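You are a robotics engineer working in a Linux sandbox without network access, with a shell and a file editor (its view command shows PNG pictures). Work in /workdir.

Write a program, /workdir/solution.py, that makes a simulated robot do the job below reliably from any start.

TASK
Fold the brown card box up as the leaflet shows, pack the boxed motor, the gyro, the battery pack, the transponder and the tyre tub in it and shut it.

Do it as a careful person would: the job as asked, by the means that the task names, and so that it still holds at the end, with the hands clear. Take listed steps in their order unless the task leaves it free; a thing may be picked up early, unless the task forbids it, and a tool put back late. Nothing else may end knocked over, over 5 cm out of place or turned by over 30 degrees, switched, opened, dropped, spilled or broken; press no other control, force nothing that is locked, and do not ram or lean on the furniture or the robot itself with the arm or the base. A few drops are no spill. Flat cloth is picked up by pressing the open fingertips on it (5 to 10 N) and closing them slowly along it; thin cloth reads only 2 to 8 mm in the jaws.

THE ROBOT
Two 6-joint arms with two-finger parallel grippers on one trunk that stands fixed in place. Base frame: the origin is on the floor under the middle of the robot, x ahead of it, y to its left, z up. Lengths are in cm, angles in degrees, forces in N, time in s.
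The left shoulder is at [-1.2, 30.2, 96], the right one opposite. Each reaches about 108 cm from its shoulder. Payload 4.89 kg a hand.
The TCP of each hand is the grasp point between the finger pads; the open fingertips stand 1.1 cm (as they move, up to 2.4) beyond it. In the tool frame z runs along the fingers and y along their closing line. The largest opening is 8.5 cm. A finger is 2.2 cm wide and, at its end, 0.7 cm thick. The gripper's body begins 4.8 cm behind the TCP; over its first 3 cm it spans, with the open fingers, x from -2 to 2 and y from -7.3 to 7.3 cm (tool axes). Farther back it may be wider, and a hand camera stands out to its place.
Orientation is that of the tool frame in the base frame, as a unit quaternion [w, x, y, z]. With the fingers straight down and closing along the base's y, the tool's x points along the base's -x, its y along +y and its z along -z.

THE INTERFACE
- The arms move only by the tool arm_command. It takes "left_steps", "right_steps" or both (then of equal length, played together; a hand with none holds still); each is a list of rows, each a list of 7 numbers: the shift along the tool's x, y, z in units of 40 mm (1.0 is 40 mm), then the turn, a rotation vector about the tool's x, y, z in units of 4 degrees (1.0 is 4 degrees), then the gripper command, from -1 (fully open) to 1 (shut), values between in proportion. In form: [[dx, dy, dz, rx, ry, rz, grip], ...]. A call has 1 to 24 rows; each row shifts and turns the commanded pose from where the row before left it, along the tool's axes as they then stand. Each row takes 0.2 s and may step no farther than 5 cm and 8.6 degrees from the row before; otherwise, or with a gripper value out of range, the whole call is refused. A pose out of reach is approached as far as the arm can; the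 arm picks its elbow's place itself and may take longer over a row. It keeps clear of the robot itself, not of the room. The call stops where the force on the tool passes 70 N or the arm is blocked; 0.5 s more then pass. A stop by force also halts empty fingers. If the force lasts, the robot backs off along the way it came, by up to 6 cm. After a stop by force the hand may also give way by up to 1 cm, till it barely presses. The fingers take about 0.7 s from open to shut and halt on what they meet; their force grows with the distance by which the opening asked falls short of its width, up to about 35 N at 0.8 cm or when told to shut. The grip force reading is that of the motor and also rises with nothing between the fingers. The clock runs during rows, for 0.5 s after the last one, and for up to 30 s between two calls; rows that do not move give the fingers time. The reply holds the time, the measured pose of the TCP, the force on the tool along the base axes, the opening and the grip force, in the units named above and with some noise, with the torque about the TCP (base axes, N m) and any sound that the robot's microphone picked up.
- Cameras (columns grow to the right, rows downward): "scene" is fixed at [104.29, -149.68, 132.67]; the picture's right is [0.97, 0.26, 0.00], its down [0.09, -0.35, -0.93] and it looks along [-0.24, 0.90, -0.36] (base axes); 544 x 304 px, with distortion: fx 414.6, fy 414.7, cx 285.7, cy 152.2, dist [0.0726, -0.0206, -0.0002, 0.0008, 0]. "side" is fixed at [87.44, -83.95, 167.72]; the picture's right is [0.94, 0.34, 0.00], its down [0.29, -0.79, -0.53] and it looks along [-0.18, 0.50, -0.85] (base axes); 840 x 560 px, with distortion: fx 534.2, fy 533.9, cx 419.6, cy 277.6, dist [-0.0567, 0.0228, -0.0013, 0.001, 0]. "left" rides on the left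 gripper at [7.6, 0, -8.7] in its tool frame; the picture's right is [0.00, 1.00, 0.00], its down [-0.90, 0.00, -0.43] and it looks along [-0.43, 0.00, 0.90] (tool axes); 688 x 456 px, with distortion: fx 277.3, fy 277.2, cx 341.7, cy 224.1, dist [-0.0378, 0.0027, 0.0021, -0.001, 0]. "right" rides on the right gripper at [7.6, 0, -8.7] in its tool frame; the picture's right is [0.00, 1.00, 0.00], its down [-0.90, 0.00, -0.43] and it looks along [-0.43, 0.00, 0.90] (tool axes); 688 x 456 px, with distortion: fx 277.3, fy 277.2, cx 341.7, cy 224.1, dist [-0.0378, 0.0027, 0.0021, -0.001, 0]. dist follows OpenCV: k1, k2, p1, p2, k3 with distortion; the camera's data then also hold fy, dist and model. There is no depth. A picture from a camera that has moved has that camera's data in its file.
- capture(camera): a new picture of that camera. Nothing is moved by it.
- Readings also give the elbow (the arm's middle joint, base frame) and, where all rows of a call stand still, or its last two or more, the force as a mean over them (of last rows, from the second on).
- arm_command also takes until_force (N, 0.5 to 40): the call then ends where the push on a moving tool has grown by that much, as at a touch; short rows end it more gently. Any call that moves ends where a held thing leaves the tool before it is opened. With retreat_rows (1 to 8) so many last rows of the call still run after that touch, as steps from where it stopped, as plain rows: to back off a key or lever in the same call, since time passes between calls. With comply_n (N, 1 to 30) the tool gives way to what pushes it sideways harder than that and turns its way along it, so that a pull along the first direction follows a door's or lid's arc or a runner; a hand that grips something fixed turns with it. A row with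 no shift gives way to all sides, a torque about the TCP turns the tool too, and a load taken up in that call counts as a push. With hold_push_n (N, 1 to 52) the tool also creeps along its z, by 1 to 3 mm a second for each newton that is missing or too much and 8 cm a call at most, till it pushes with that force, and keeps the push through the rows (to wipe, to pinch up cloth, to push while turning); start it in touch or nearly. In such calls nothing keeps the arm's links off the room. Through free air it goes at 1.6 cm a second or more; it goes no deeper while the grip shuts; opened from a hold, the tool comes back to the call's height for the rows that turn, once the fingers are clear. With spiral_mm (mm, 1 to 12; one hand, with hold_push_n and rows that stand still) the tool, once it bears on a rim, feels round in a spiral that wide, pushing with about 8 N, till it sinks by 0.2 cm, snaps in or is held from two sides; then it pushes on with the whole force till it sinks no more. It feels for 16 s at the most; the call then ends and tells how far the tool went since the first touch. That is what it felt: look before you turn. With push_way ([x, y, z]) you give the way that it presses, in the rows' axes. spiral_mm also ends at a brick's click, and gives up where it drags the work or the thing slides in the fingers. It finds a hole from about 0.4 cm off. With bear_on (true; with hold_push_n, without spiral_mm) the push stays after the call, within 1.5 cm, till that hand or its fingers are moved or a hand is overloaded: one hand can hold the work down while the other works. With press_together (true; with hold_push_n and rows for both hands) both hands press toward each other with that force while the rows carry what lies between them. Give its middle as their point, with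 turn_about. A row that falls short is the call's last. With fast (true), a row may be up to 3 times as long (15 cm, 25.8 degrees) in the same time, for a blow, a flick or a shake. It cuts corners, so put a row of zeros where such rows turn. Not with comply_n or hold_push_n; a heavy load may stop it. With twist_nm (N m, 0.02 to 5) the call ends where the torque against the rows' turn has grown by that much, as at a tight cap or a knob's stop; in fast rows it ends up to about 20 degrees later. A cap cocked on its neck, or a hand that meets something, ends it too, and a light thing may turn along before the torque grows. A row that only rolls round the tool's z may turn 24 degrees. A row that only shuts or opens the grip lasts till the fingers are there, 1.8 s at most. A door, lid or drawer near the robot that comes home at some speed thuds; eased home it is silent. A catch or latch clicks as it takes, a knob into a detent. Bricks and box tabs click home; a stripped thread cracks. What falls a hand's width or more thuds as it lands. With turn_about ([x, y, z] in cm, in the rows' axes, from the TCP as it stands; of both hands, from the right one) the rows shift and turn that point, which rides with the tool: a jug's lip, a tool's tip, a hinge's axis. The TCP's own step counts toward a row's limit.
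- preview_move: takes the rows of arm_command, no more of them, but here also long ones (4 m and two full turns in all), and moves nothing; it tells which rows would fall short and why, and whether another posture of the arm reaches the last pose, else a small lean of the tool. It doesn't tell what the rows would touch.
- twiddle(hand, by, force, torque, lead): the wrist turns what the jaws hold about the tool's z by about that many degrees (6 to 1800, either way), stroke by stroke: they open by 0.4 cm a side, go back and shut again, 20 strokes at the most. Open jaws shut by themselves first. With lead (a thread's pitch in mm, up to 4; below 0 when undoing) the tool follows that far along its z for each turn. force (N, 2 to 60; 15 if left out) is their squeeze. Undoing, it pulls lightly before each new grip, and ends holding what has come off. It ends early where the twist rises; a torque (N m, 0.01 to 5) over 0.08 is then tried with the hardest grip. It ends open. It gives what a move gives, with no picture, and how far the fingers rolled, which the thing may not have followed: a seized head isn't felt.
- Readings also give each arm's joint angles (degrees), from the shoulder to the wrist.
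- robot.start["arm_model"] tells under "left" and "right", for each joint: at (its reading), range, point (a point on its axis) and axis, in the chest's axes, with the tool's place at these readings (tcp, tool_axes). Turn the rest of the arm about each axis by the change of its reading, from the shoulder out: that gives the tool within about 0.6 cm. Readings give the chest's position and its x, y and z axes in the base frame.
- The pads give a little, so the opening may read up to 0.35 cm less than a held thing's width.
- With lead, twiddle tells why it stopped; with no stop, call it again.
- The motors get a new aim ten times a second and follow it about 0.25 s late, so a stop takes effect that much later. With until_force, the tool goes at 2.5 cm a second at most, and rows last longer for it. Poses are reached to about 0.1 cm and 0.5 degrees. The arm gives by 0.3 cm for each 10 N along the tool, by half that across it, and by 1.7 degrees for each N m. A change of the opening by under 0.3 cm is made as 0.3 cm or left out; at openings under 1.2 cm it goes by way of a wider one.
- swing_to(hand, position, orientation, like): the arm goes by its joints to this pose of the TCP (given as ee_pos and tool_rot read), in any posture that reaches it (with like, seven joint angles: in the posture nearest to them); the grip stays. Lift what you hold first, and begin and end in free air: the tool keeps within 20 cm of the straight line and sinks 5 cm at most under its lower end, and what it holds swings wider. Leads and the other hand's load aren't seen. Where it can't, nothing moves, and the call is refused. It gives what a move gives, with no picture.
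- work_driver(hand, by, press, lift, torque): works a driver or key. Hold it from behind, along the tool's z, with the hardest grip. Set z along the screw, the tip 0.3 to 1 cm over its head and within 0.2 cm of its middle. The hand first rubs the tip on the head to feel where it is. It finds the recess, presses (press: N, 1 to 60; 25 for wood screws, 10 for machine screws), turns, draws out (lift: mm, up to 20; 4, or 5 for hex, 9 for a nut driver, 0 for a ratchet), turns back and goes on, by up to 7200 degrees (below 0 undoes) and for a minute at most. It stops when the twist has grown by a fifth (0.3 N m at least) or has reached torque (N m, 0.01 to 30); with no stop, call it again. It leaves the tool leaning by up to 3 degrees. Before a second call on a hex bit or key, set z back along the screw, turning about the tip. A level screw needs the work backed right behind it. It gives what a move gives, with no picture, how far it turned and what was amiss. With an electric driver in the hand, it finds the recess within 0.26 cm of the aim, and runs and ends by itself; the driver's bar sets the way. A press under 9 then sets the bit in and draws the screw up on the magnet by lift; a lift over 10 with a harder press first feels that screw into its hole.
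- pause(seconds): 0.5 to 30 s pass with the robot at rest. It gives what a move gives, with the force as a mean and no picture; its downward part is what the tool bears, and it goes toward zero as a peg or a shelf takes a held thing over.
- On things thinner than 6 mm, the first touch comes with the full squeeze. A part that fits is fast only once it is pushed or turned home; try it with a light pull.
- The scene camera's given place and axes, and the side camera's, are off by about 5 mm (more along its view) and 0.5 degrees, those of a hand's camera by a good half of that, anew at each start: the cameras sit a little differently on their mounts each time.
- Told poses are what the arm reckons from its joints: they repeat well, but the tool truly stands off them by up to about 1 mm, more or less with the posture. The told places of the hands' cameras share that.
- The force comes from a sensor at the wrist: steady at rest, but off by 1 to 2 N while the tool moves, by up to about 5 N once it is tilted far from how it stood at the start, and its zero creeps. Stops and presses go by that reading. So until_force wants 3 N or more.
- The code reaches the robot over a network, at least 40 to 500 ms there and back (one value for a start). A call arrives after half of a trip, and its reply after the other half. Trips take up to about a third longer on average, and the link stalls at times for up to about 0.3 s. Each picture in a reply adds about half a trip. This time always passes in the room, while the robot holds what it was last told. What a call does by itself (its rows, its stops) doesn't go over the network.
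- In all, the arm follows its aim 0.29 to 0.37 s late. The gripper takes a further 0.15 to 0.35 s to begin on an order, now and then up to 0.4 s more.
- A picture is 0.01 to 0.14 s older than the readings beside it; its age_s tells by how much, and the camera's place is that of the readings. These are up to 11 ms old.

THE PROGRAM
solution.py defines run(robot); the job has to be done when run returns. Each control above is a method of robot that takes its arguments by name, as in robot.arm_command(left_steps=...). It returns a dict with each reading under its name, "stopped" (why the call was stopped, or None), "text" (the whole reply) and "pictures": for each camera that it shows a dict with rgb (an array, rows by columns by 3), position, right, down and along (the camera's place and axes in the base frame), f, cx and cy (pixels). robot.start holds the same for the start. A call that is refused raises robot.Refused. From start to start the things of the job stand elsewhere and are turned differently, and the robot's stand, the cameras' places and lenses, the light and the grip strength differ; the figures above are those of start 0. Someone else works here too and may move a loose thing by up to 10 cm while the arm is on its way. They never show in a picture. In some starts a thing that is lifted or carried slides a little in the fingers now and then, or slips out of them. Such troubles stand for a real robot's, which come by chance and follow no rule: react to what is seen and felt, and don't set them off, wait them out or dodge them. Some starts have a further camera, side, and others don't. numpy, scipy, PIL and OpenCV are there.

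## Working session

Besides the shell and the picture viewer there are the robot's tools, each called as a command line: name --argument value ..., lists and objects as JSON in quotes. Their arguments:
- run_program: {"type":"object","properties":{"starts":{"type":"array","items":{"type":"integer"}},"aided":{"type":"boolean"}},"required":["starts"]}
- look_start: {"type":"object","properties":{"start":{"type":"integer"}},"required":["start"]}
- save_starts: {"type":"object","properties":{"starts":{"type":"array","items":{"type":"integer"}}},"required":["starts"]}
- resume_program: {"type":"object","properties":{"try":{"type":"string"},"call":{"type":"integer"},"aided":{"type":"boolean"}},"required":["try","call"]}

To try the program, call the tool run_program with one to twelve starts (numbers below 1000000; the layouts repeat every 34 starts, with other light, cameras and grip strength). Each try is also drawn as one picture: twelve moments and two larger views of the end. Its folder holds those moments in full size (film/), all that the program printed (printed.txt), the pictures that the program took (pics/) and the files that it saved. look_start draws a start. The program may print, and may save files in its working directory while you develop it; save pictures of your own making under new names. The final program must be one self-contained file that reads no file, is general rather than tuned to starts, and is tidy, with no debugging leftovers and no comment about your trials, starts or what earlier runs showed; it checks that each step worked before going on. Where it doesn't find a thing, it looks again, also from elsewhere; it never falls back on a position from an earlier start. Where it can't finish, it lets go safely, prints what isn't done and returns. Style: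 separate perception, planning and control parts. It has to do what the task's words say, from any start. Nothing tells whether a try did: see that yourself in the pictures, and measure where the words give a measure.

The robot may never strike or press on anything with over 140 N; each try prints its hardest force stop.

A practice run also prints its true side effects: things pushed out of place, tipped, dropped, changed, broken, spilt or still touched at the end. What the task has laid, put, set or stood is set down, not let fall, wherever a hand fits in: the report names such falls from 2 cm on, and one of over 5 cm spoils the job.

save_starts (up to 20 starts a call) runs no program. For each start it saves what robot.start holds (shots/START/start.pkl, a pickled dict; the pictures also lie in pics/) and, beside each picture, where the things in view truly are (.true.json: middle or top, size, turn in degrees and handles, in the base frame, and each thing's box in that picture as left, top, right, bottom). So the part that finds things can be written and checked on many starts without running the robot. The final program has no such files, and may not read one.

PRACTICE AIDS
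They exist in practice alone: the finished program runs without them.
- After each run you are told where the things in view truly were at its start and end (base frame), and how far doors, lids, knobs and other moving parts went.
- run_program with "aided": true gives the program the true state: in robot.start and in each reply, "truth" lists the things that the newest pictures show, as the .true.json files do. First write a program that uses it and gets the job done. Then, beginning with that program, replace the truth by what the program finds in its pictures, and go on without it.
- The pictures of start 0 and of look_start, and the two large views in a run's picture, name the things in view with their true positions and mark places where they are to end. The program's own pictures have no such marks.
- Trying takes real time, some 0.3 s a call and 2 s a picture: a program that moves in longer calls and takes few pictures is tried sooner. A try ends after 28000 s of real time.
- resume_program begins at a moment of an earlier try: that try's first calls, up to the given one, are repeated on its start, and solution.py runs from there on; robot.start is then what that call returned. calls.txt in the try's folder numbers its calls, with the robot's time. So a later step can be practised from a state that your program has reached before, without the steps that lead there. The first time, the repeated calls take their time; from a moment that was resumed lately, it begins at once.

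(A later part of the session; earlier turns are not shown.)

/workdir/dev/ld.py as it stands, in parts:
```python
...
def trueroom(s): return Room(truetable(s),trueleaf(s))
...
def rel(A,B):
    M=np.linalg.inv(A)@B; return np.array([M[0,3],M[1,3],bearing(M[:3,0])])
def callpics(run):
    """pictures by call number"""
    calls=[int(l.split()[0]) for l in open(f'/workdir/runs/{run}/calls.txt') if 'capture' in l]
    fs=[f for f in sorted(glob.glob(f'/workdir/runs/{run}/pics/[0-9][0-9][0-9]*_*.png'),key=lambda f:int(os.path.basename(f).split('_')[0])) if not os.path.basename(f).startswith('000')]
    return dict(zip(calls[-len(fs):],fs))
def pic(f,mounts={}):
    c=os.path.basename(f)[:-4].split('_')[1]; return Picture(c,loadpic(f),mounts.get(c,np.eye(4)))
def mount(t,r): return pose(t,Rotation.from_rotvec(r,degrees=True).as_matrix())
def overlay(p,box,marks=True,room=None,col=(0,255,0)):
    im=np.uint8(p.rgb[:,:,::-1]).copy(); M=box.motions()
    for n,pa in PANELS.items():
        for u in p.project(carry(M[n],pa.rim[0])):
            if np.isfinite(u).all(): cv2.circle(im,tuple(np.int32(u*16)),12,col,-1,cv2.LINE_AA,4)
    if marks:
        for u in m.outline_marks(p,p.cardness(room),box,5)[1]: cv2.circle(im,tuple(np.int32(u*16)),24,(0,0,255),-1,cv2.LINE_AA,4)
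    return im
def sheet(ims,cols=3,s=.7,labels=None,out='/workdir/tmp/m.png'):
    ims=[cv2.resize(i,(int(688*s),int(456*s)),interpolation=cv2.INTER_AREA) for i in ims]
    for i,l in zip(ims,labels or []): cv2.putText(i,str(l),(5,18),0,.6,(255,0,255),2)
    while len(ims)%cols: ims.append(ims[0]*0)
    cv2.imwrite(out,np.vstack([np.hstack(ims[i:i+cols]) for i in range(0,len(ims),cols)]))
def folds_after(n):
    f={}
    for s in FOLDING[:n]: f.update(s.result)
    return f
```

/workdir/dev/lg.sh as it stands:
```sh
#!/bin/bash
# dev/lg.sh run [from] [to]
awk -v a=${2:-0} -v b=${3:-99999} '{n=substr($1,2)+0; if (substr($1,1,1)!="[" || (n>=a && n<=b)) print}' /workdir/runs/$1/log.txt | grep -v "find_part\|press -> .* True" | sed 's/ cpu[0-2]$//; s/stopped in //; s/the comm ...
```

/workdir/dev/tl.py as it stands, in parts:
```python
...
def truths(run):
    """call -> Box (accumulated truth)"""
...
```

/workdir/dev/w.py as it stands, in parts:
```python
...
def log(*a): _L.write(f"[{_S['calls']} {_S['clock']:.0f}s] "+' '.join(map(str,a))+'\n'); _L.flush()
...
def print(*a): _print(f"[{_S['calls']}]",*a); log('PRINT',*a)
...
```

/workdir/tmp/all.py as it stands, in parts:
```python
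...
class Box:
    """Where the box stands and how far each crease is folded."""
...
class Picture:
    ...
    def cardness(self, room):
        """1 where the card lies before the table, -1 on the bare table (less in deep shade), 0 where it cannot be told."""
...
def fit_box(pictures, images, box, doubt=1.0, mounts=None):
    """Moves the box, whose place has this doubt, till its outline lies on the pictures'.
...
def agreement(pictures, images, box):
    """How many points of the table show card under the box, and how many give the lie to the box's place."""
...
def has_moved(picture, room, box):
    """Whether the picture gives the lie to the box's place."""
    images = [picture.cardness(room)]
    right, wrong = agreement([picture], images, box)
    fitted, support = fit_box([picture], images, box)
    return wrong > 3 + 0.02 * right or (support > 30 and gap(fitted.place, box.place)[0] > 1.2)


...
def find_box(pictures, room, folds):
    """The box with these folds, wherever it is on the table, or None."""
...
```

resume_program --try "046_start4" --call 216 --aided true

```text
start 4: the program ran to its end; ended at 1395 s after 264 calls; force stops 0; side effects: none; picture: runs/059_start4/film.png
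truly, at the start (base frame, cm): brown card box middle [75.1, 33.1, 74.1], turned 99.0 degrees; boxed motor middle [94.5, 22.4, 75.2], turned 107.0 degrees; brown card box inside top [74.9, 33.1, 74.3], turned 99.0 degrees; gyro middle [104.6, 30.8, 75.0], turned -155.0 degrees; battery pack middle [108.6, 56.4, 75.2], turned -29.0 degrees; transponder middle [36.6, 42.4, 75.0], turned 0.0 degrees; tyre tub middle [35.2, 32.6, 75.1], turned -156.0 degrees; brown card box right lid wing middle [53.9, 41.2, 74.1], turned to 0.0 degrees (shut 90.0, open 0.0); brown card box lid flap middle [47.0, 28.9, 74.1], turned to 0.0 degrees (shut 90.0, open 0.0); card box leaflet middle [70.0, 57.0, 88.5], turned 0.0 degrees; brown card box right back ear middle [63.5, 43.7, 74.1], turned to 0.0 degrees (shut 90.0, open 0.0); brown card box lid middle [55.9, 30.3, 74.1], turned to 0.0 degrees (shut 90.0, open 0.0); brown card box left lid wing middle [57.2, 19.2, 74.1], turned to 0.0 degrees (shut 90.0, open 0.0); brown card box left back ear middle [67.1, 19.6, 74.1], turned to 0.0 degrees (shut 90.0, open 0.0); brown card box back wall middle [65.2, 31.7, 74.1], turned to -0.0 degrees (shut 90.0, open 0.0)
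truly, at the end (base frame, cm): brown card box middle [65.0, 23.4, 74.1], turned 99.0 degrees; boxed motor middle [61.2, 21.5, 75.5], turned -171.0 degrees; brown card box inside top [64.8, 23.4, 74.3], turned 99.0 degrees; gyro middle [104.6, 30.8, 75.0], turned -155.0 degrees; battery pack middle [108.6, 56.4, 75.2], turned -29.0 degrees; transponder middle [39.9, 37.7, 75.0], turned -9.0 degrees; tyre tub middle [29.0, 34.2, 75.1], turned -156.0 degrees; brown card box right lid wing middle [44.9, 29.4, 78.9], turned to 96.4 degrees (shut 90.0, open 0.0); brown card box lid flap middle [38.6, 19.3, 80.4], turned to 50.4 degrees (shut 90.0, open 0.0); brown card box lid middle [46.1, 20.5, 76.9], turned to -0.6 degrees (shut 90.0, open 0.0); brown card box right back ear middle [57.1, 29.0, 76.7], turned to 92.7 degrees (shut 90.0, open 0.0); brown card box back wall middle [55.2, 21.9, 74.8], turned to 13.6 degrees (shut 90.0, open 0.0); brown card box right side middle [63.5, 32.9, 76.7], turned to 89.9 degrees (shut 90.0, open 0.0); brown card box left lid wing middle [47.6, 11.6, 78.9], turned to 96.5 degrees (shut 90.0, open 0.0); brown card box left back ear middle [59.2, 15.6, 76.7], turned to 92.6 degrees (shut 90.0, open 0.0); brown card box right front ear middle [71.0, 31.1, 76.7], turned to 89.6 degrees (shut 90.0, open 0.0)
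truly, parts that move: brown card box right lid wing turns from 90 (shut) to 0 (open) degrees: 0 at the start, 0 to 167.4 on the way, 96.4 at the end; brown card box lid flap turns from 90 (shut) to 0 (open) degrees: 0 at the start, 0 to 92.6 on the way, 50.4 at the end; brown card box right back ear turns from 90 (shut) to 0 (open) degrees: 0 at the start, 0 to 93 on the way, 92.7 at the end; brown card box lid turns from 90 (shut) to 0 (open) degrees: 0 at the start, -0.6 to 9.2 on the way, -0.6 at the end; brown card box left lid wing turns from 90 (shut) to 0 (open) degrees: 0 at the start, 0 to 167.7 on the way, 96.5 at the end; brown card box left back ear turns from 90 (shut) to 0 (open) degrees: 0 at the start, 0 to 92.8 on the way, 92.6 at the end; brown card box back wall turns from 90 (shut) to 0 (open) degrees: -0 at the start, -0.2 to 32.3 on the way, 13.6 at the end; brown card box left front ear turns from 90 (shut) to 0 (open) degrees: 93.2 at the start, 89.6 to 97.2 on the way, 89.6 at the end
[357] Mishap: the part slipped out of the fingers.
[368] Mishap: the part slipped out of the fingers.
[398] Mishap: the box is not where it was.
[420] Mishap: the box is not where it was.
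[441] Mishap: the box is not where it was.
[457] Mishap: the fingers did not close on the transponder.
[479] Mishap: the box is not where it was.
[480] Stopped: no success in 5 tries. Not done: pack the gyro; pack the battery pack; pack the transponder; pack the tyre tub; shut the box.
```

```bash
cd /workdir; W=260 dev/lg.sh 059_start4
```

```text
[216 0s] take_up ======== roll the front wall over the ears
[219 640s] check_place -> right boxerr [-0.11  0.07] 0.0
[226 654s] check_place -> left boxerr [-0.12 -0.03] 0.0
[228 658s] take_up -> left rolled False hold [-1.12  4.15  2.95] lean 32
[235 674s] lift_edge -> felt [0.   0.09]
[238 689s] STOP row 5 (left hand): the held thing left the tool; {left: ([-1., -1.,  1.])}
[243 704s] TXT heard: click, click
[243 704s] grip -> left 3.6 got 3.64
[244 706s] pinch_home -> True
[249 716s] fold_state -> {front: 88, top: 81, inner: 0} n1 truth {wall top: 84, left side: 90, left front ear: 90, left back ear: 93, inner wall: 95, front wall: 90, right front ear: 90, right back ear: 93, right side: 90}
[249 716s] fold_state -> {front: 90, top: 83, inner: 96} n1 truth {wall top: 84, left side: 90, left front ear: 90, left back ear: 93, inner wall: 95, front wall: 90, right front ear: 90, right back ear: 93, right side: 90}
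[249 716s] check_fold -> boxerr [-0.15  0.  ] 0.1
[249 716s] take_up ======== fold the left wing up
[251 721s] check_place -> left boxerr [-0.15  0.  ] 0.1
[259 739s] check_place -> right boxerr [-0.15  0.  ] 0.1
[261 743s] take_up -> right rolled False hold [ 5.12 18.35  2.95] lean 32
[268 758s] lift_edge -> felt [-0.03  0.  ]
[278 795s] fold_state -> {left wing: 98} n1 truth {left back ear: 93, left lid wing: 97, left side: 90, right back ear: 93, wall top: 84, left front ear: 90}
[278 795s] fold_state -> {left wing: 96} n1 truth {left back ear: 93, left lid wing: 97, left side: 90, right back ear: 93, wall top: 84, left front ear: 90}
[278 795s] check_fold -> boxerr [-0.14  0.12] 0.2
[278 795s] take_up ======== fold the right wing up
[280 801s] check_place -> left boxerr [-0.14  0.12] 0.2
[286 815s] check_place -> right boxerr [-0.14  0.12] 0.2
[288 819s] take_up -> right rolled False hold [ 0.86 14.51  2.8 ] lean 45
[296 836s] lift_edge -> felt [-0.27  0.  ]
[305 870s] fold_state -> {right wing: 96} n1 truth {left back ear: 93, right back ear: 93, left lid wing: 97, right lid wing: 96, left side: 90, right side: 90, wall top: 84}
[305 870s] fold_state -> {right wing: 96} n1 truth {left back ear: 93, right back ear: 93, left lid wing: 97, right lid wing: 96, left side: 90, right side: 90, wall top: 84}
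[305 870s] check_fold -> boxerr [-0.01  0.07] 0.0
[305 870s] take_up ======== fold the flap up
[307 876s] check_place -> left boxerr [-0.01  0.07] 0.0
[314 893s] check_place -> right boxerr [-0.01  0.07] 0.0
[316 897s] take_up -> right rolled False hold [ 4.   14.28  2.8 ] lean 45
[323 912s] lift_edge -> felt [ 0.   -0.03]
[331 938s] fold_state -> {flap: 54} n1 truth {right lid wing: 96, right back ear: 93, lid flap: 54, left back ear: 93, right side: 90, left lid wing: 96, wall top: 85}
[331 938s] fold_state -> {flap: 52} n1 truth {right lid wing: 96, right back ear: 93, lid flap: 54, left back ear: 93, right side: 90, left lid wing: 96, wall top: 85}
[331 938s] check_fold -> boxerr [0.11 0.  ] 1.0
[331 938s] take_up ======== raise the lid
[334 948s] check_place -> left boxerr [0.11 0.  ] 1.0
[340 959s] check_place -> right boxerr [0.11 0.  ] 1.0
[342 963s] take_up -> right rolled False hold [5.75 0.   2.96] lean 18
[349 982s] fold_state -> {back: 14} n1 truth {lid flap: 50, right lid wing: 96, left lid wing: 96, right back ear: 93, back wall: 14, right side: 90, left back ear: 93, wall top: 85}
[349 982s] fold_state -> {back: 14} n1 truth {lid flap: 50, right lid wing: 96, left lid wing: 96, right back ear: 93, back wall: 14, right side: 90, left back ear: 93, wall top: 85}
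[349 982s] check_fold -> boxerr [0.08 0.13] 0.9
[349 982s] plan_place -> 1 steps (45.1,8.3,98) cpu5
[349 982s] move_part ======== boxed motor left lean 15 h8.5 (74.5,7.4,107) > (42.0,6.6,-172) {into_box: True}
[355 1006s] grip -> left 0.0 got 3.0
[356 1012s] STOP row 24 (left hand): the held thing left the tool; {left: ([-0., -0.,  0.])}
[357 1013s] move_part TROUBLE the part slipped out of the fingers
[357 1013s] PRINT Mishap: the part slipped out of the fingers.
[362 1026s] survey -> boxerr [-0.11 -0.04] 0.4 at (44.9,8.5,99) boxed motor err [0.22 0.02] -2; gyro err [-0.17 -0.14] -7; battery pack err [-0.08 -0.02] -1; transponder err [-0.08 -0.13] 0; tyre tub err [ 0.02 -0.28] 61
[362 1026s] move_part ======== boxed motor left lean 0 h8.5 (43.5,6.7,6) > (41.8,6.7,9) {into_box: True}
[366 1040s] grip -> left 0.0 got 3.0
[367 1042s] STOP row 10 (left hand): the held thing left the tool; {left: ([0., 1., 0.])}
[368 1043s] move_part TROUBLE the part slipped out of the fingers
[368 1043s] PRINT Mishap: the part slipped out of the fingers.
[373 1056s] survey -> boxerr [-0.12 -0.02] 0.4 at (45.0,8.5,99) boxed motor err [ 0.15 -0.1 ] -4; gyro err [-0.15 -0.12] -4; battery pack err [-0.1  -0.08] -1; transponder err [-0.01 -0.12] -0; tyre tub err [ 0.03 -0.25] -22
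[373 1056s] move_part ======== boxed motor left lean 0 h8.5 (42.7,6.9,11) > (41.8,6.7,9) {into_box: True}
[377 1070s] grip -> left 0.0 got 3.0
[379 1073s] check_place -> left boxerr [-0.12 -0.02] 0.4
[381 1080s] STOP row 10 (left hand): the force on the tool changed by as much as was asked; {left: ([0., 1., 1.])}
[382 1082s] grip -> left 4.0 got 4.0
[384 1085s] move_part -> boxed motor err [-0.59 -0.23] 0
[384 1085s] move_part ======== transponder right lean 0 h8.5 (16.6,27.5,0) > (41.0,12.0,9) {into_box: True}
[390 1108s] grip -> right 0.0 got 2.76
[392 1113s] check_place TROUBLE the box is not where it was
[395 1125s] STOP row 9 (right hand): the force on the tool changed by as much as was asked; {right: ([1., 0., 2.])}
[397 1128s] grip -> right 3.8 got 3.76
[398 1131s] move_part TROUBLE the box is not where it was
[398 1131s] PRINT Mishap: the box is not where it was.
[406 1154s] survey -> boxerr [-0.12 -0.04] 0.4 at (44.9,8.5,99) gyro err [ 0.02 -0.19] -7; battery pack err [-0.08 -0.01] 1; transponder err [ 0.1  -0.01] -2; tyre tub err [ 0.05 -0.25] 68
[406 1154s] move_part ======== transponder right lean 0 h8.5 (16.5,27.3,-2) > (41.0,12.0,9) {into_box: True}
[412 1176s] grip -> right 0.0 got 2.76
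[414 1181s] check_place TROUBLE the box is not where it was
[417 1193s] STOP row 9 (right hand): the force on the tool changed by as much as was asked; {right: ([-0.,  0.,  2.])}
[419 1196s] grip -> right 3.8 got 3.76
[420 1198s] move_part TROUBLE the box is not where it was
[420 1198s] PRINT Mishap: the box is not where it was.
[428 1222s] survey -> boxerr [-0.1  -0.06] 0.4 at (44.9,8.5,99) gyro err [ 0.02 -0.17] -7; battery pack err [-0.07 -0.05] 0; transponder err [0.04 0.02] -2; tyre tub err [ 0.08 -0.23] -61
[428 1222s] move_part ======== transponder right lean 0 h8.5 (16.5,27.2,175) > (41.0,11.9,-171) {into_box: True}
[434 1243s] grip -> right 0.0 got 2.76
[436 1249s] check_place TROUBLE the box is not where it was
[439 1260s] STOP row 9 (right hand): the force on the tool changed by as much as was asked; {right: ([-0.,  0.,  2.])}
[440 1262s] grip -> right 3.8 got 3.76
[441 1265s] move_part TROUBLE the box is not where it was
[441 1265s] PRINT Mishap: the box is not where it was.
[451 1299s] survey -> boxerr [-0.11 -0.04] 0.4 at (44.9,8.5,99) gyro err [ 0.09 -0.13] -7; battery pack err [-0.01 -0.06] 0; transponder err [0.01 0.04] -2; tyre tub err [ 0.04 -0.24] 21
[451 1299s] move_part ======== transponder right lean 0 h8.5 (16.5,27.2,175) > (41.0,12.0,-171) {into_box: True}
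[457 1322s] grip -> right 0.0 got 0.0
[457 1322s] move_part TROUBLE the fingers did not close on the transponder
[457 1322s] PRINT Mishap: the fingers did not close on the transponder.
[467 1354s] survey -> boxerr [ 1.22 20.41] 172.6 at (25.1,3.8,-74) gyro err [-0.02 -0.18] -4; battery pack err [-0.19 -0.02] 1; transponder err [ 0.14 -0.24] 0; tyre tub err [ 0.08 -0.32] 26
[467 1354s] move_part ======== transponder right lean 0 h8.5 (19.7,22.9,-6) > (29.5,0.9,16) {into_box: True}
[472 1373s] grip -> right 0.0 got 2.76
[474 1378s] check_place TROUBLE the box is not where it was
[477 1389s] STOP row 10 (right hand): the force on the tool changed by as much as was asked; {right: ([0., 1., 2.])}
[478 1391s] grip -> right 3.8 got 3.76
[479 1393s] move_part TROUBLE the box is not where it was
[479 1393s] PRINT Mishap: the box is not where it was.
[480 1395s] PRINT Stopped: no success in 5 tries. Not done: pack the gyro; pack the battery pack; pack the transponder; pack the tyre tub; shut the box.
[480 1395s] END cpu 26.283613491
```

```bash
cd /workdir; cat dev/sh.py; ls runs/059_start4/pics | grep png | tr '\n' ' '; sed -n '/^ *35[0-9]\b/p' runs/059_start4/calls.txt | cut -c1-250
```

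```text
"""dev/sh.py run cam first last [cols] -> sheet of pictures by call"""
from ld import *
run=sys.argv[1]; C=callpics(run); a,b=int(sys.argv[3]),int(sys.argv[4])
fs=[(n,f) for n,f in C.items() if a<=n<=b and (sys.argv[2]=='all' or sys.argv[2] in f)]
cols=int(sys.argv[5]) if len(sys.argv)>5 else 4
sheet([cv2.imread(f) for n,f in fs],cols,min(1,2.3/cols),[n for n,f in fs])
259_left.png 262_right.png 269_left.png 294_left.png 296_left.png 305_right.png 325_left.png 327_left.png 333_right.png 354_left.png 356_left.png 363_right.png 381_right.png 384_left.png 390_right.png 400_left.png 404_left.png 412_left.png 414_left.png 416_left.png 423_left.png 425_left.png 427_left.png 432_left.png 437_left.png 441_right.png 445_right.png 456_right.png 460_left.png 464_right.png 468_right.png 479_right.png 483_left.png 487_right.png 492_right.png 503_right.png 507_left.png 511_right.png 520_right.png 524_left.png 527_right.png 531_right.png 350 991.9 s arm_command
351 997.5 s arm_command
352 998.7 s arm_command
353 998.9 s capture
354 1004.0 s arm_command
355 1006.5 s arm_command
356 1011.9 s arm_command
357 1013.2 s arm_command
358 1015.0 s arm_command
359 1020.6 s arm_command
```

View /workdir/runs/059_start4/film.png

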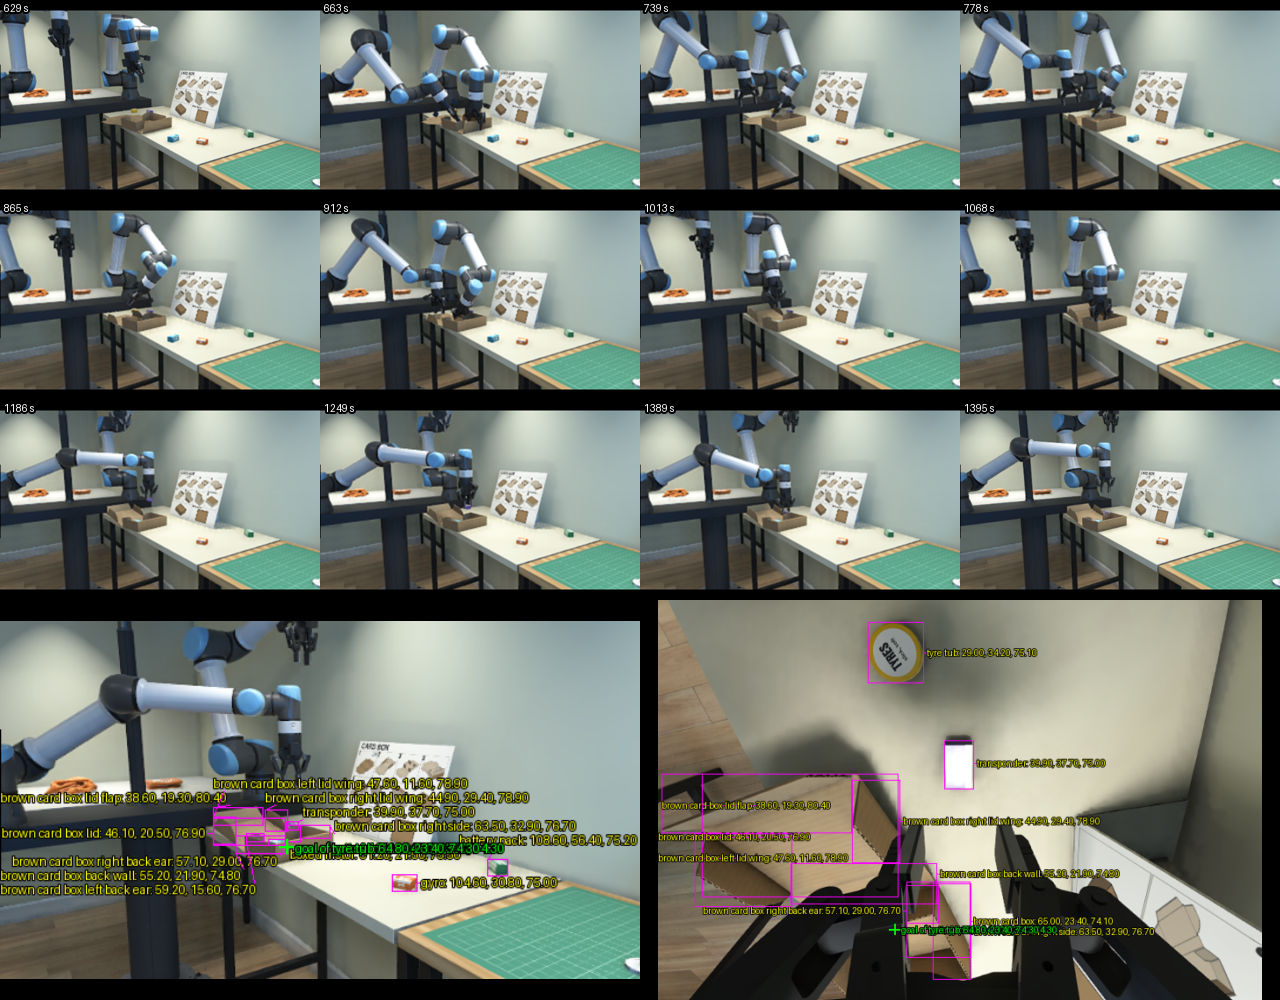

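```bash
cd /workdir; cat dev/ld.py dev/tl.py; cd dev; python sh.py 059_start4 all 353 398 4; sed -n '/^ *3[56][0-9]\b/p' ../runs/059_start4/calls.txt | head -0
```

```text
import sys,types,pickle,time,glob,json,os
os.environ.setdefault('OMP_NUM_THREADS','1')
sys.path.insert(0,'/workdir/dev')
import numpy as np, cv2
from vis import truth,loadpic
m=types.ModuleType('sol'); sys.modules['sol']=m
exec(compile('\n\n'.join(open(f).read() for f in sorted(glob.glob('/workdir/src/*.py'))),'/workdir/tmp/all.py','exec'),m.__dict__)
open('/workdir/tmp/all.py','w').write('\n\n'.join(open(f).read() for f in sorted(glob.glob('/workdir/src/*.py'))))
from sol import *
np.set_printoptions(precision=2,suppress=True,linewidth=200)
def startpics(s,side=False):
    d=pickle.load(open(f'/workdir/shots/{s}/start.pkl','rb'))
    return [Picture(c,p) for c,p in d['pictures'].items() if side or c!='side']
D={1:10,3:10,9:10,16:10,23:5,26:5}
def truetable(s): s%=34; return pose(74*Z,turn(Z,0 if s in(4,11,26,28) else -45))@pose([20,15+D.get(s,0),0])
def trueleaf(s):
    l=truth(s%34).get("card box leaflet")
    if not l: return truetable(s)@pose((50,34.8,0))
    R=turn(Z,l['yaw']); c=np.array([*l['centre'][:2],74.])
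    return pose(c,R)@pose((0,-7.2,0))
def trueroom(s): return Room(truetable(s),trueleaf(s))
def runpics(run,first=1,last=9999):
    out=[]
    for f in sorted(glob.glob(f'/workdir/runs/{run}/pics/[0-9][0-9][0-9]*_*.png')):
        n,c=os.path.basename(f)[:-4].split('_')[:2]
        if first<=int(n)<=last: p=Picture(c,loadpic(f)); p.n=int(n); out.append(p)
    return out
def rel(A,B):
    M=np.linalg.inv(A)@B; return np.array([M[0,3],M[1,3],bearing(M[:3,0])])
def callpics(run):
    """pictures by call number"""
    calls=[int(l.split()[0]) for l in open(f'/workdir/runs/{run}/calls.txt') if 'capture' in l]
    fs=[f for f in sorted(glob.glob(f'/workdir/runs/{run}/pics/[0-9][0-9][0-9]*_*.png'),key=lambda f:int(os.path.basename(f).split('_')[0])) if not os.path.basename(f).startswith('000')]
    return dict(zip(calls[-len(fs):],fs))
def pic(f,mounts={}):
    c=os.path.basename(f)[:-4].split('_')[1]; return Picture(c,loadpic(f),mounts.get(c,np.eye(4)))
def mount(t,r): return pose(t,Rotation.from_rotvec(r,degrees=True).as_matrix())
def overlay(p,box,marks=True,room=None,col=(0,255,0)):
    im=np.uint8(p.rgb[:,:,::-1]).copy(); M=box.motions()
    for n,pa in PANELS.items():
        for u in p.project(carry(M[n],pa.rim[0])):
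            if np.isfinite(u).all(): cv2.circle(im,tuple(np.int32(u*16)),12,col,-1,cv2.LINE_AA,4)
    if marks:
        for u in m.outline_marks(p,p.cardness(room),box,5)[1]: cv2.circle(im,tuple(np.int32(u*16)),24,(0,0,255),-1,cv2.LINE_AA,4)
    return im
def sheet(ims,cols=3,s=.7,labels=None,out='/workdir/tmp/m.png'):
    ims=[cv2.resize(i,(int(688*s),int(456*s)),interpolation=cv2.INTER_AREA) for i in ims]
    for i,l in zip(ims,labels or []): cv2.putText(i,str(l),(5,18),0,.6,(255,0,255),2)
    while len(ims)%cols: ims.append(ims[0]*0)
    cv2.imwrite(out,np.vstack([np.hstack(ims[i:i+cols]) for i in range(0,len(ims),cols)]))
def folds_after(n):
    f={}
    for s in FOLDING[:n]: f.update(s.result)
    return f
from ld import *
NM={'left side':'left','right side':'right','front wall':'front','wall top':'top','inner wall':'inner','back wall':'back','left lid wing':'left wing','right lid wing':'right wing','lid flap':'flap','tuck flap':'flap'}
def truths(run):
    """call -> Box (accumulated truth)"""
    out={};folds={};place=None
    for l in open(f'/workdir/runs/{run}/truth.jsonl'):
        n,T=json.loads(l)
        for t in T:
            if t['name']=='brown card box': place=pose([*t['centre'][:2],74],turn(Z,t['yaw']))
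            elif 'now' in t:
                k=t['name'].replace('brown card box ',''); folds[NM.get(k,k)]=t['now']
        out[n]=Box(place,dict(folds))
    return out
```

View /workdir/tmp/m.png

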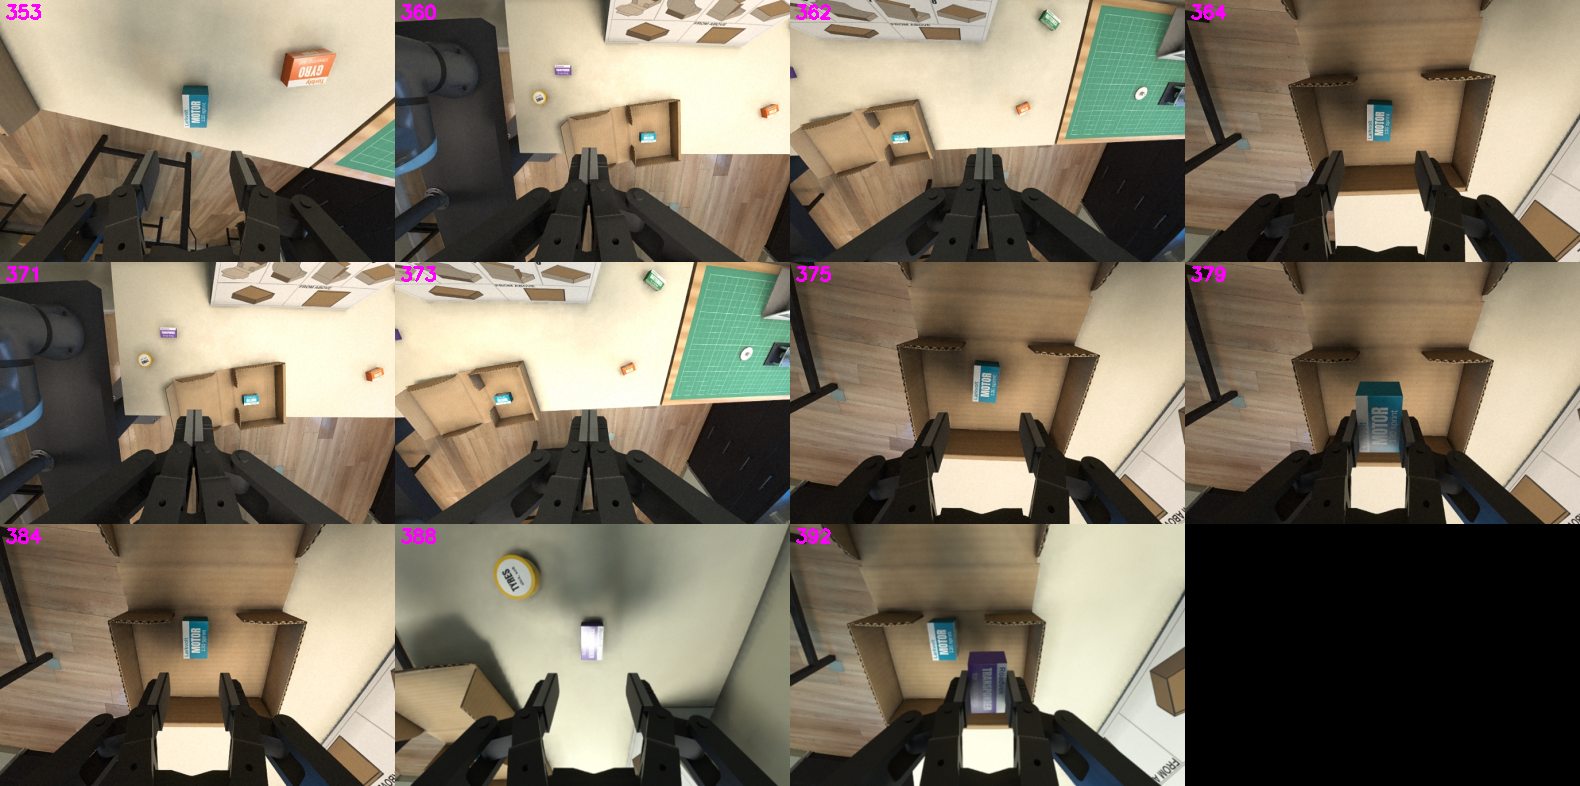

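```bash
cd /workdir/dev; cat > /tmp/a.py <<'E'
from tl import *
run='059_start4'; C=callpics(run); T=truths(run); room=trueroom(4)
import re
mo={c:mount(eval(t),eval(q)) for c,t,q in re.findall(r"'(left|right)': \(array\(\[(.*?)\]\), array\(\[(.*?)\]\)",open('/workdir/runs/046_start4/log.txt').read())}
ims=[];lab=[]
for n in (379,384,392,414,436,474):
    p=pic(C[n],mo); box=T[n]; box=Box(box.place,{**folds_after(12),**box.folds}); im=p.cardness(room)
    f,s=fit_box([p],[im],box)
    print(n,agreement([p],[im],box),s,rel(box.place,f.place),has_moved(p,room,box))
    if n in(379,392): ims+=[overlay(p,f,True,room),np.uint8(np.dstack([im*127+127]*3))]
ns=[n for n in C if 457<n<=467]; P=[pic(C[n],mo) for n in ns]; print(ns)
b=find_box(P[:2],room,box.folds); print(b and rel(box.place,b.place))
for p in P[:2]: ims+=[overlay(p,box,True,room),np.uint8(np.dstack([p.cardness(room)*127+127]*3))]
sheet(ims,4,.58)
E
python /tmp/a.py 2>&1 || PYTHONPATH=. python /tmp/a.py
```

```text
Traceback (most recent call last):
  File "/tmp/a.py", line 1, in <module>
    from tl import *
ModuleNotFoundError: No module named 'tl'Traceback (most recent call last):
  File "/tmp/a.py", line 1, in <module>
    from tl import *
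  File "/workdir/dev/tl.py", line 1, in <module>
    from ld import *
  File "/workdir/dev/ld.py", line 4, in <module>
    import numpy as np, cv2
ModuleNotFoundError: No module named 'cv2'
```

View /workdir/tmp/m.png

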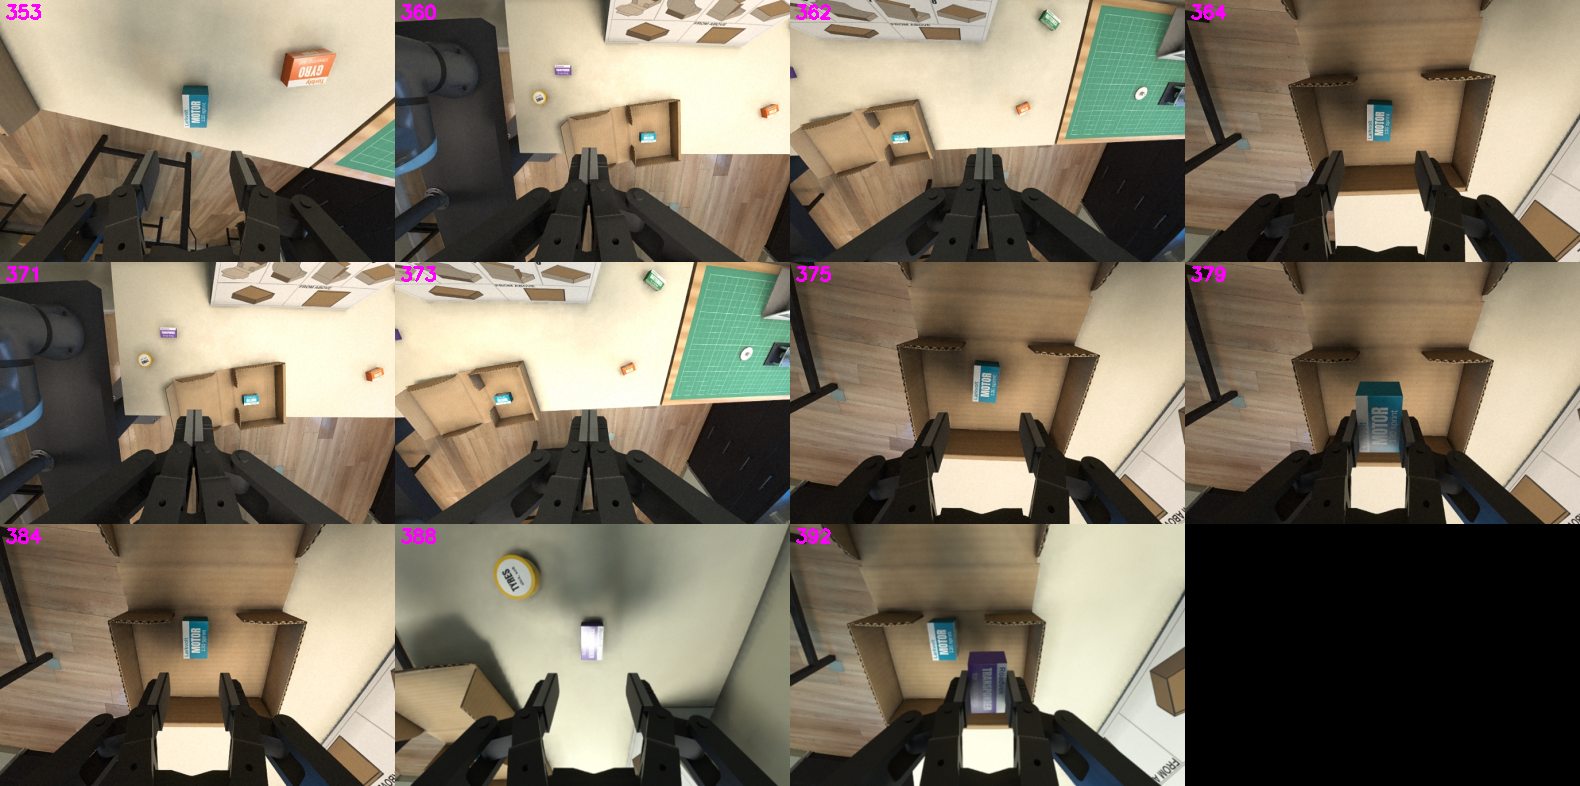

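```bash
cd /workdir/dev; cp /tmp/a.py a.py; python a.py
```

```text
379 (np.int64(34), np.int64(0)) 64 [ 0.16 -0.29 -0.11] False
384 (np.int64(42), np.int64(0)) 73 [ 0.15 -0.32 -0.03] False
392 (np.int64(30), np.int64(4)) 63 [ 0.25 -0.13  0.2 ] True
414 (np.int64(30), np.int64(6)) 67 [ 0.26 -0.13  0.23] True
436 (np.int64(48), np.int64(6)) 45 [ 0.11 -0.15 -0.22] True
474 (np.int64(23), np.int64(2)) 60 [ 0.37  0.17 -0.54] False
[463, 467]
[  -1.37   20.44 -172.65]
```

View /workdir/tmp/m.png

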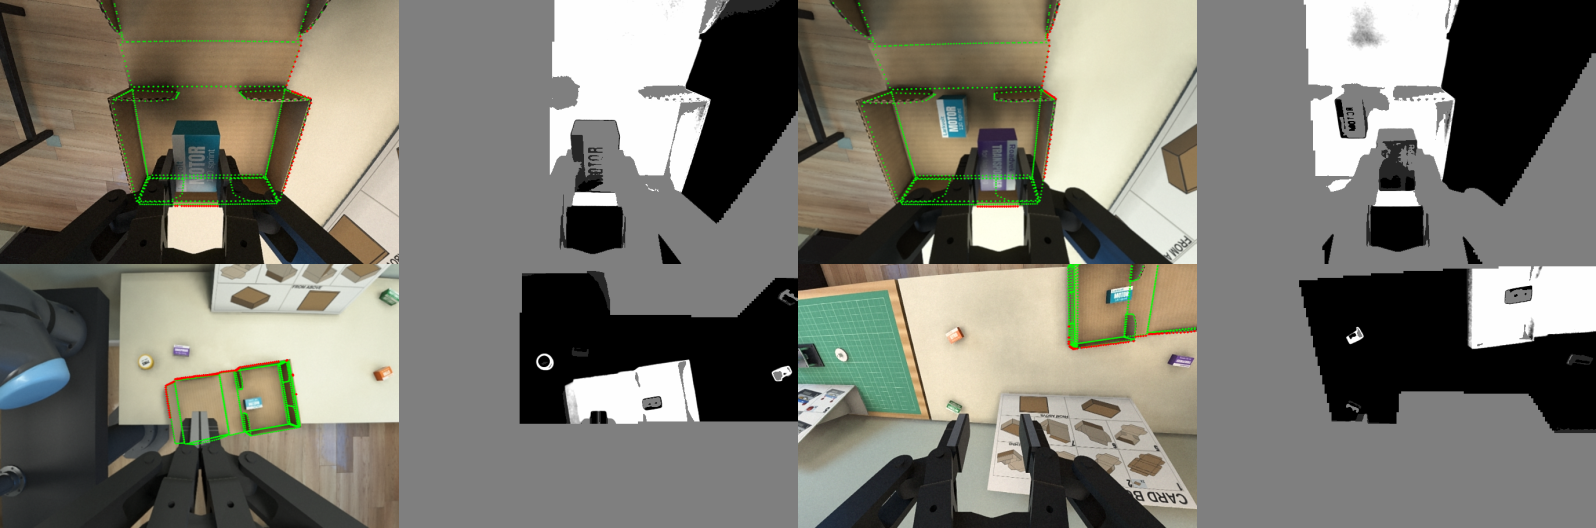

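```bash
cd /workdir; cat dev/sub.py; cat dev/fake.py
```

```text
def sub(f,*pairs):
    f='/workdir/src/'+f; s=open(f).read()
    for a,b in zip(pairs[::2],pairs[1::2]):
        assert s.count(a)==1,(f,a,s.count(a)); s=s.replace(a,b)
    open(f,'w').write(s)
def between(f,a,b,new):
    f='/workdir/src/'+f; s=open(f).read(); i=s.index(a); j=s.index(b,i+1) if b else len(s)
    open(f,'w').write(s[:i]+new+s[j:])
import sys,pickle,time,os; os.environ.setdefault('OMP_NUM_THREADS','1'); os.environ.setdefault('OPENBLAS_NUM_THREADS','1')
exec(open('/workdir/dev/ld.py').read())
class Fake:
    class Refused(Exception): pass
    def __init__(s,start):
        s.start=pickle.load(open(f'/workdir/shots/{start}/start.pkl','rb')); s.t=0; s.calls=0; s.pics=0; s.room=trueroom(start); t=truth(start)
        s.T={h:pose(s.start[h+'_ee_pos'],Rotation.from_quat(np.roll(s.start[h+'_tool_rot'],-1)).as_matrix()) for h in HANDS}
        s.w={h:8.5 for h in HANDS}; P=lambda n:pose([*t[n]['centre'][:2],74],turn(Z,t[n]['yaw']))
        s.box=P('brown card box'); s.parts={p:P(p.name) for p in PARTS}; s.held={}; s.extra={h:np.zeros(3) for h in HANDS}; s.thick=0; s.sliding=None; s.log=[]
    def tip(s,h): return carry(s.T[h],tip_length(s.w[h])*Z)
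    def rep(s,stopped=None):
        r=dict(stopped=stopped,text='',clock=s.t)
        for h,T in s.T.items():
            q=joints_for(h,[T],slack=12)[0]; assert not np.isnan(q).any(),(h,T)
            r.update({h+'_ee_pos':T[:3,3].copy(),h+'_tool_rot':np.roll(Rotation.from_matrix(T[:3,:3]).as_quat(),1),h+'_width':s.held[h][2] if h in s.held else s.w[h],
              h+'_force':[0,0,0],h+'_joint angles':[*q[:2],0,*q[2:]],h+'_grasp_force':0})
        return r
    def arm_command(s,left_steps=None,right_steps=None,until_force=None,**kw):
        s.calls+=1
        for h,rows in(('left',left_steps),('right',right_steps)):
            if not rows: continue
            assert len(rows)<=24
            for r in rows:
                r=np.array(r); assert np.linalg.norm(r[:3])*4<=5 and np.linalg.norm(r[3:6])*4<=8.6,r
                s.T[h]=s.T[h]@pose(r[:3]*4,Rotation.from_rotvec(np.radians(r[3:6]*4)).as_matrix()); s.w[h]=(1-r[6])*4.25
                if h in s.held and s.w[h]>.5:
                    p,M,_=s.held.pop(h)
                    if p: Q=s.T[h]@M; s.parts[p]=pose([*Q[:2,3],74],turn(Z,bearing(Q[:3,0])))
                elif h not in s.held and s.w[h]<.1:
                    for p,Q in s.parts.items():
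                        if np.linalg.norm(s.tip(h)-Q[:3,3]-Z)<1.8: s.held[h]=(p,np.linalg.inv(s.T[h])@Q,3.)
                    b=carry(np.linalg.inv(s.box),s.tip(h))
                    if np.linalg.norm(b[:2]-(0,-7))<.6 and b[2]<3.2: s.held[h]=(None,None,.93)
            n=len(rows)
        s.t+=.2*n+.8
        return s.rep()
    def capture(s,camera): s.pics+=1; return dict(text='',pictures={camera:None})
def fake_run(start,verbose=False):
    f=Fake(start); saved=dict(m.__dict__); J=m.Job; H=m.Hands; keep=(J.slide,J.move_part,J.take_up,H.lift_edge,m.Arms.press); log=f.log
    class Pic:
        def __init__(s,c,*a): s.camera=c
    m.Picture=Pic; m.find_room=lambda p:f.room; m.find_leaflet=lambda *a:f.room.leaflet
    m.find_box=lambda p,r,folds:Box(f.box,folds) if p else None; m.track_box=lambda p,r,b:b.at(f.box); m.has_moved=lambda *a:False; m.calibrate=lambda p,r,b,mo:(log.append(f'cal{len(p)}') or b,True)
    m.find_part=lambda p,r,part,l=0:(shifted(f.parts[part],l*Z),.1); m.fold_state=lambda p,r,b,n,o:{n:b.folds[n]}
    H.lift_edge=lambda s,h,c,place,r,p:place; m.Arms.press=lambda *a,**k:True
    def slide(s,sl):
        a,b=sl.path[1].place,sl.path[-2].place; M=b@np.linalg.inv(a); old=f.box
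        new=M@f.box if is_locked(s.box) else pose(f.box[:3,3]+.74*(b-a)[:3,3],turn(Z,.38*bearing(M[:3,0]))@f.box[:3,:3])
        def fb(p,r,folds): f.box=new; return Box(new,folds) if p else None
        m.find_box=fb; keep[0](s,sl); r=rel(f.room.table,new); log.append(f'S{sl.hand[0]}{r[0]:.0f},{r[1]:.0f},{wrapped(r[2]-90):.0f}')
    def move_part(s,t,into_box=False):
        r=rel(f.room.table,t.goal); lean=np.degrees(np.arccos(-t.grasp.place[2,2]))
        log.append(f"{t.part.name[:3]}{t.hand[0].upper()}{lean:.0f}h{t.height:.0f}"+('' if into_box else f'>{r[0]:.0f},{r[1]:.0f}')); keep[1](s,t,into_box)
    def take_up(s,st):
        t=keep[2](s,st); log.append(t.hand[0]+'%.0f'%(np.degrees(np.arccos(min(1,-t.hold.place[2,2])))/10)); return t
    J.slide,J.move_part,J.take_up=slide,move_part,take_up
    m.print=lambda t:log.append('['+t[:90]+']') if 'folded, p' not in t else log.append('OK')
    t=time.time()
    try: m.run(f)
    finally:
        J.slide,J.move_part,J.take_up,H.lift_edge,m.Arms.press=keep; m.__dict__.update(saved)
        print(start,' '.join(log),f'| sim {f.t:.0f} calls {f.calls} pics {f.pics} cpu {time.time()-t:.0f}',flush=True)
if __name__=='__main__':
    for a in eval(sys.argv[1]): fake_run(a)
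```

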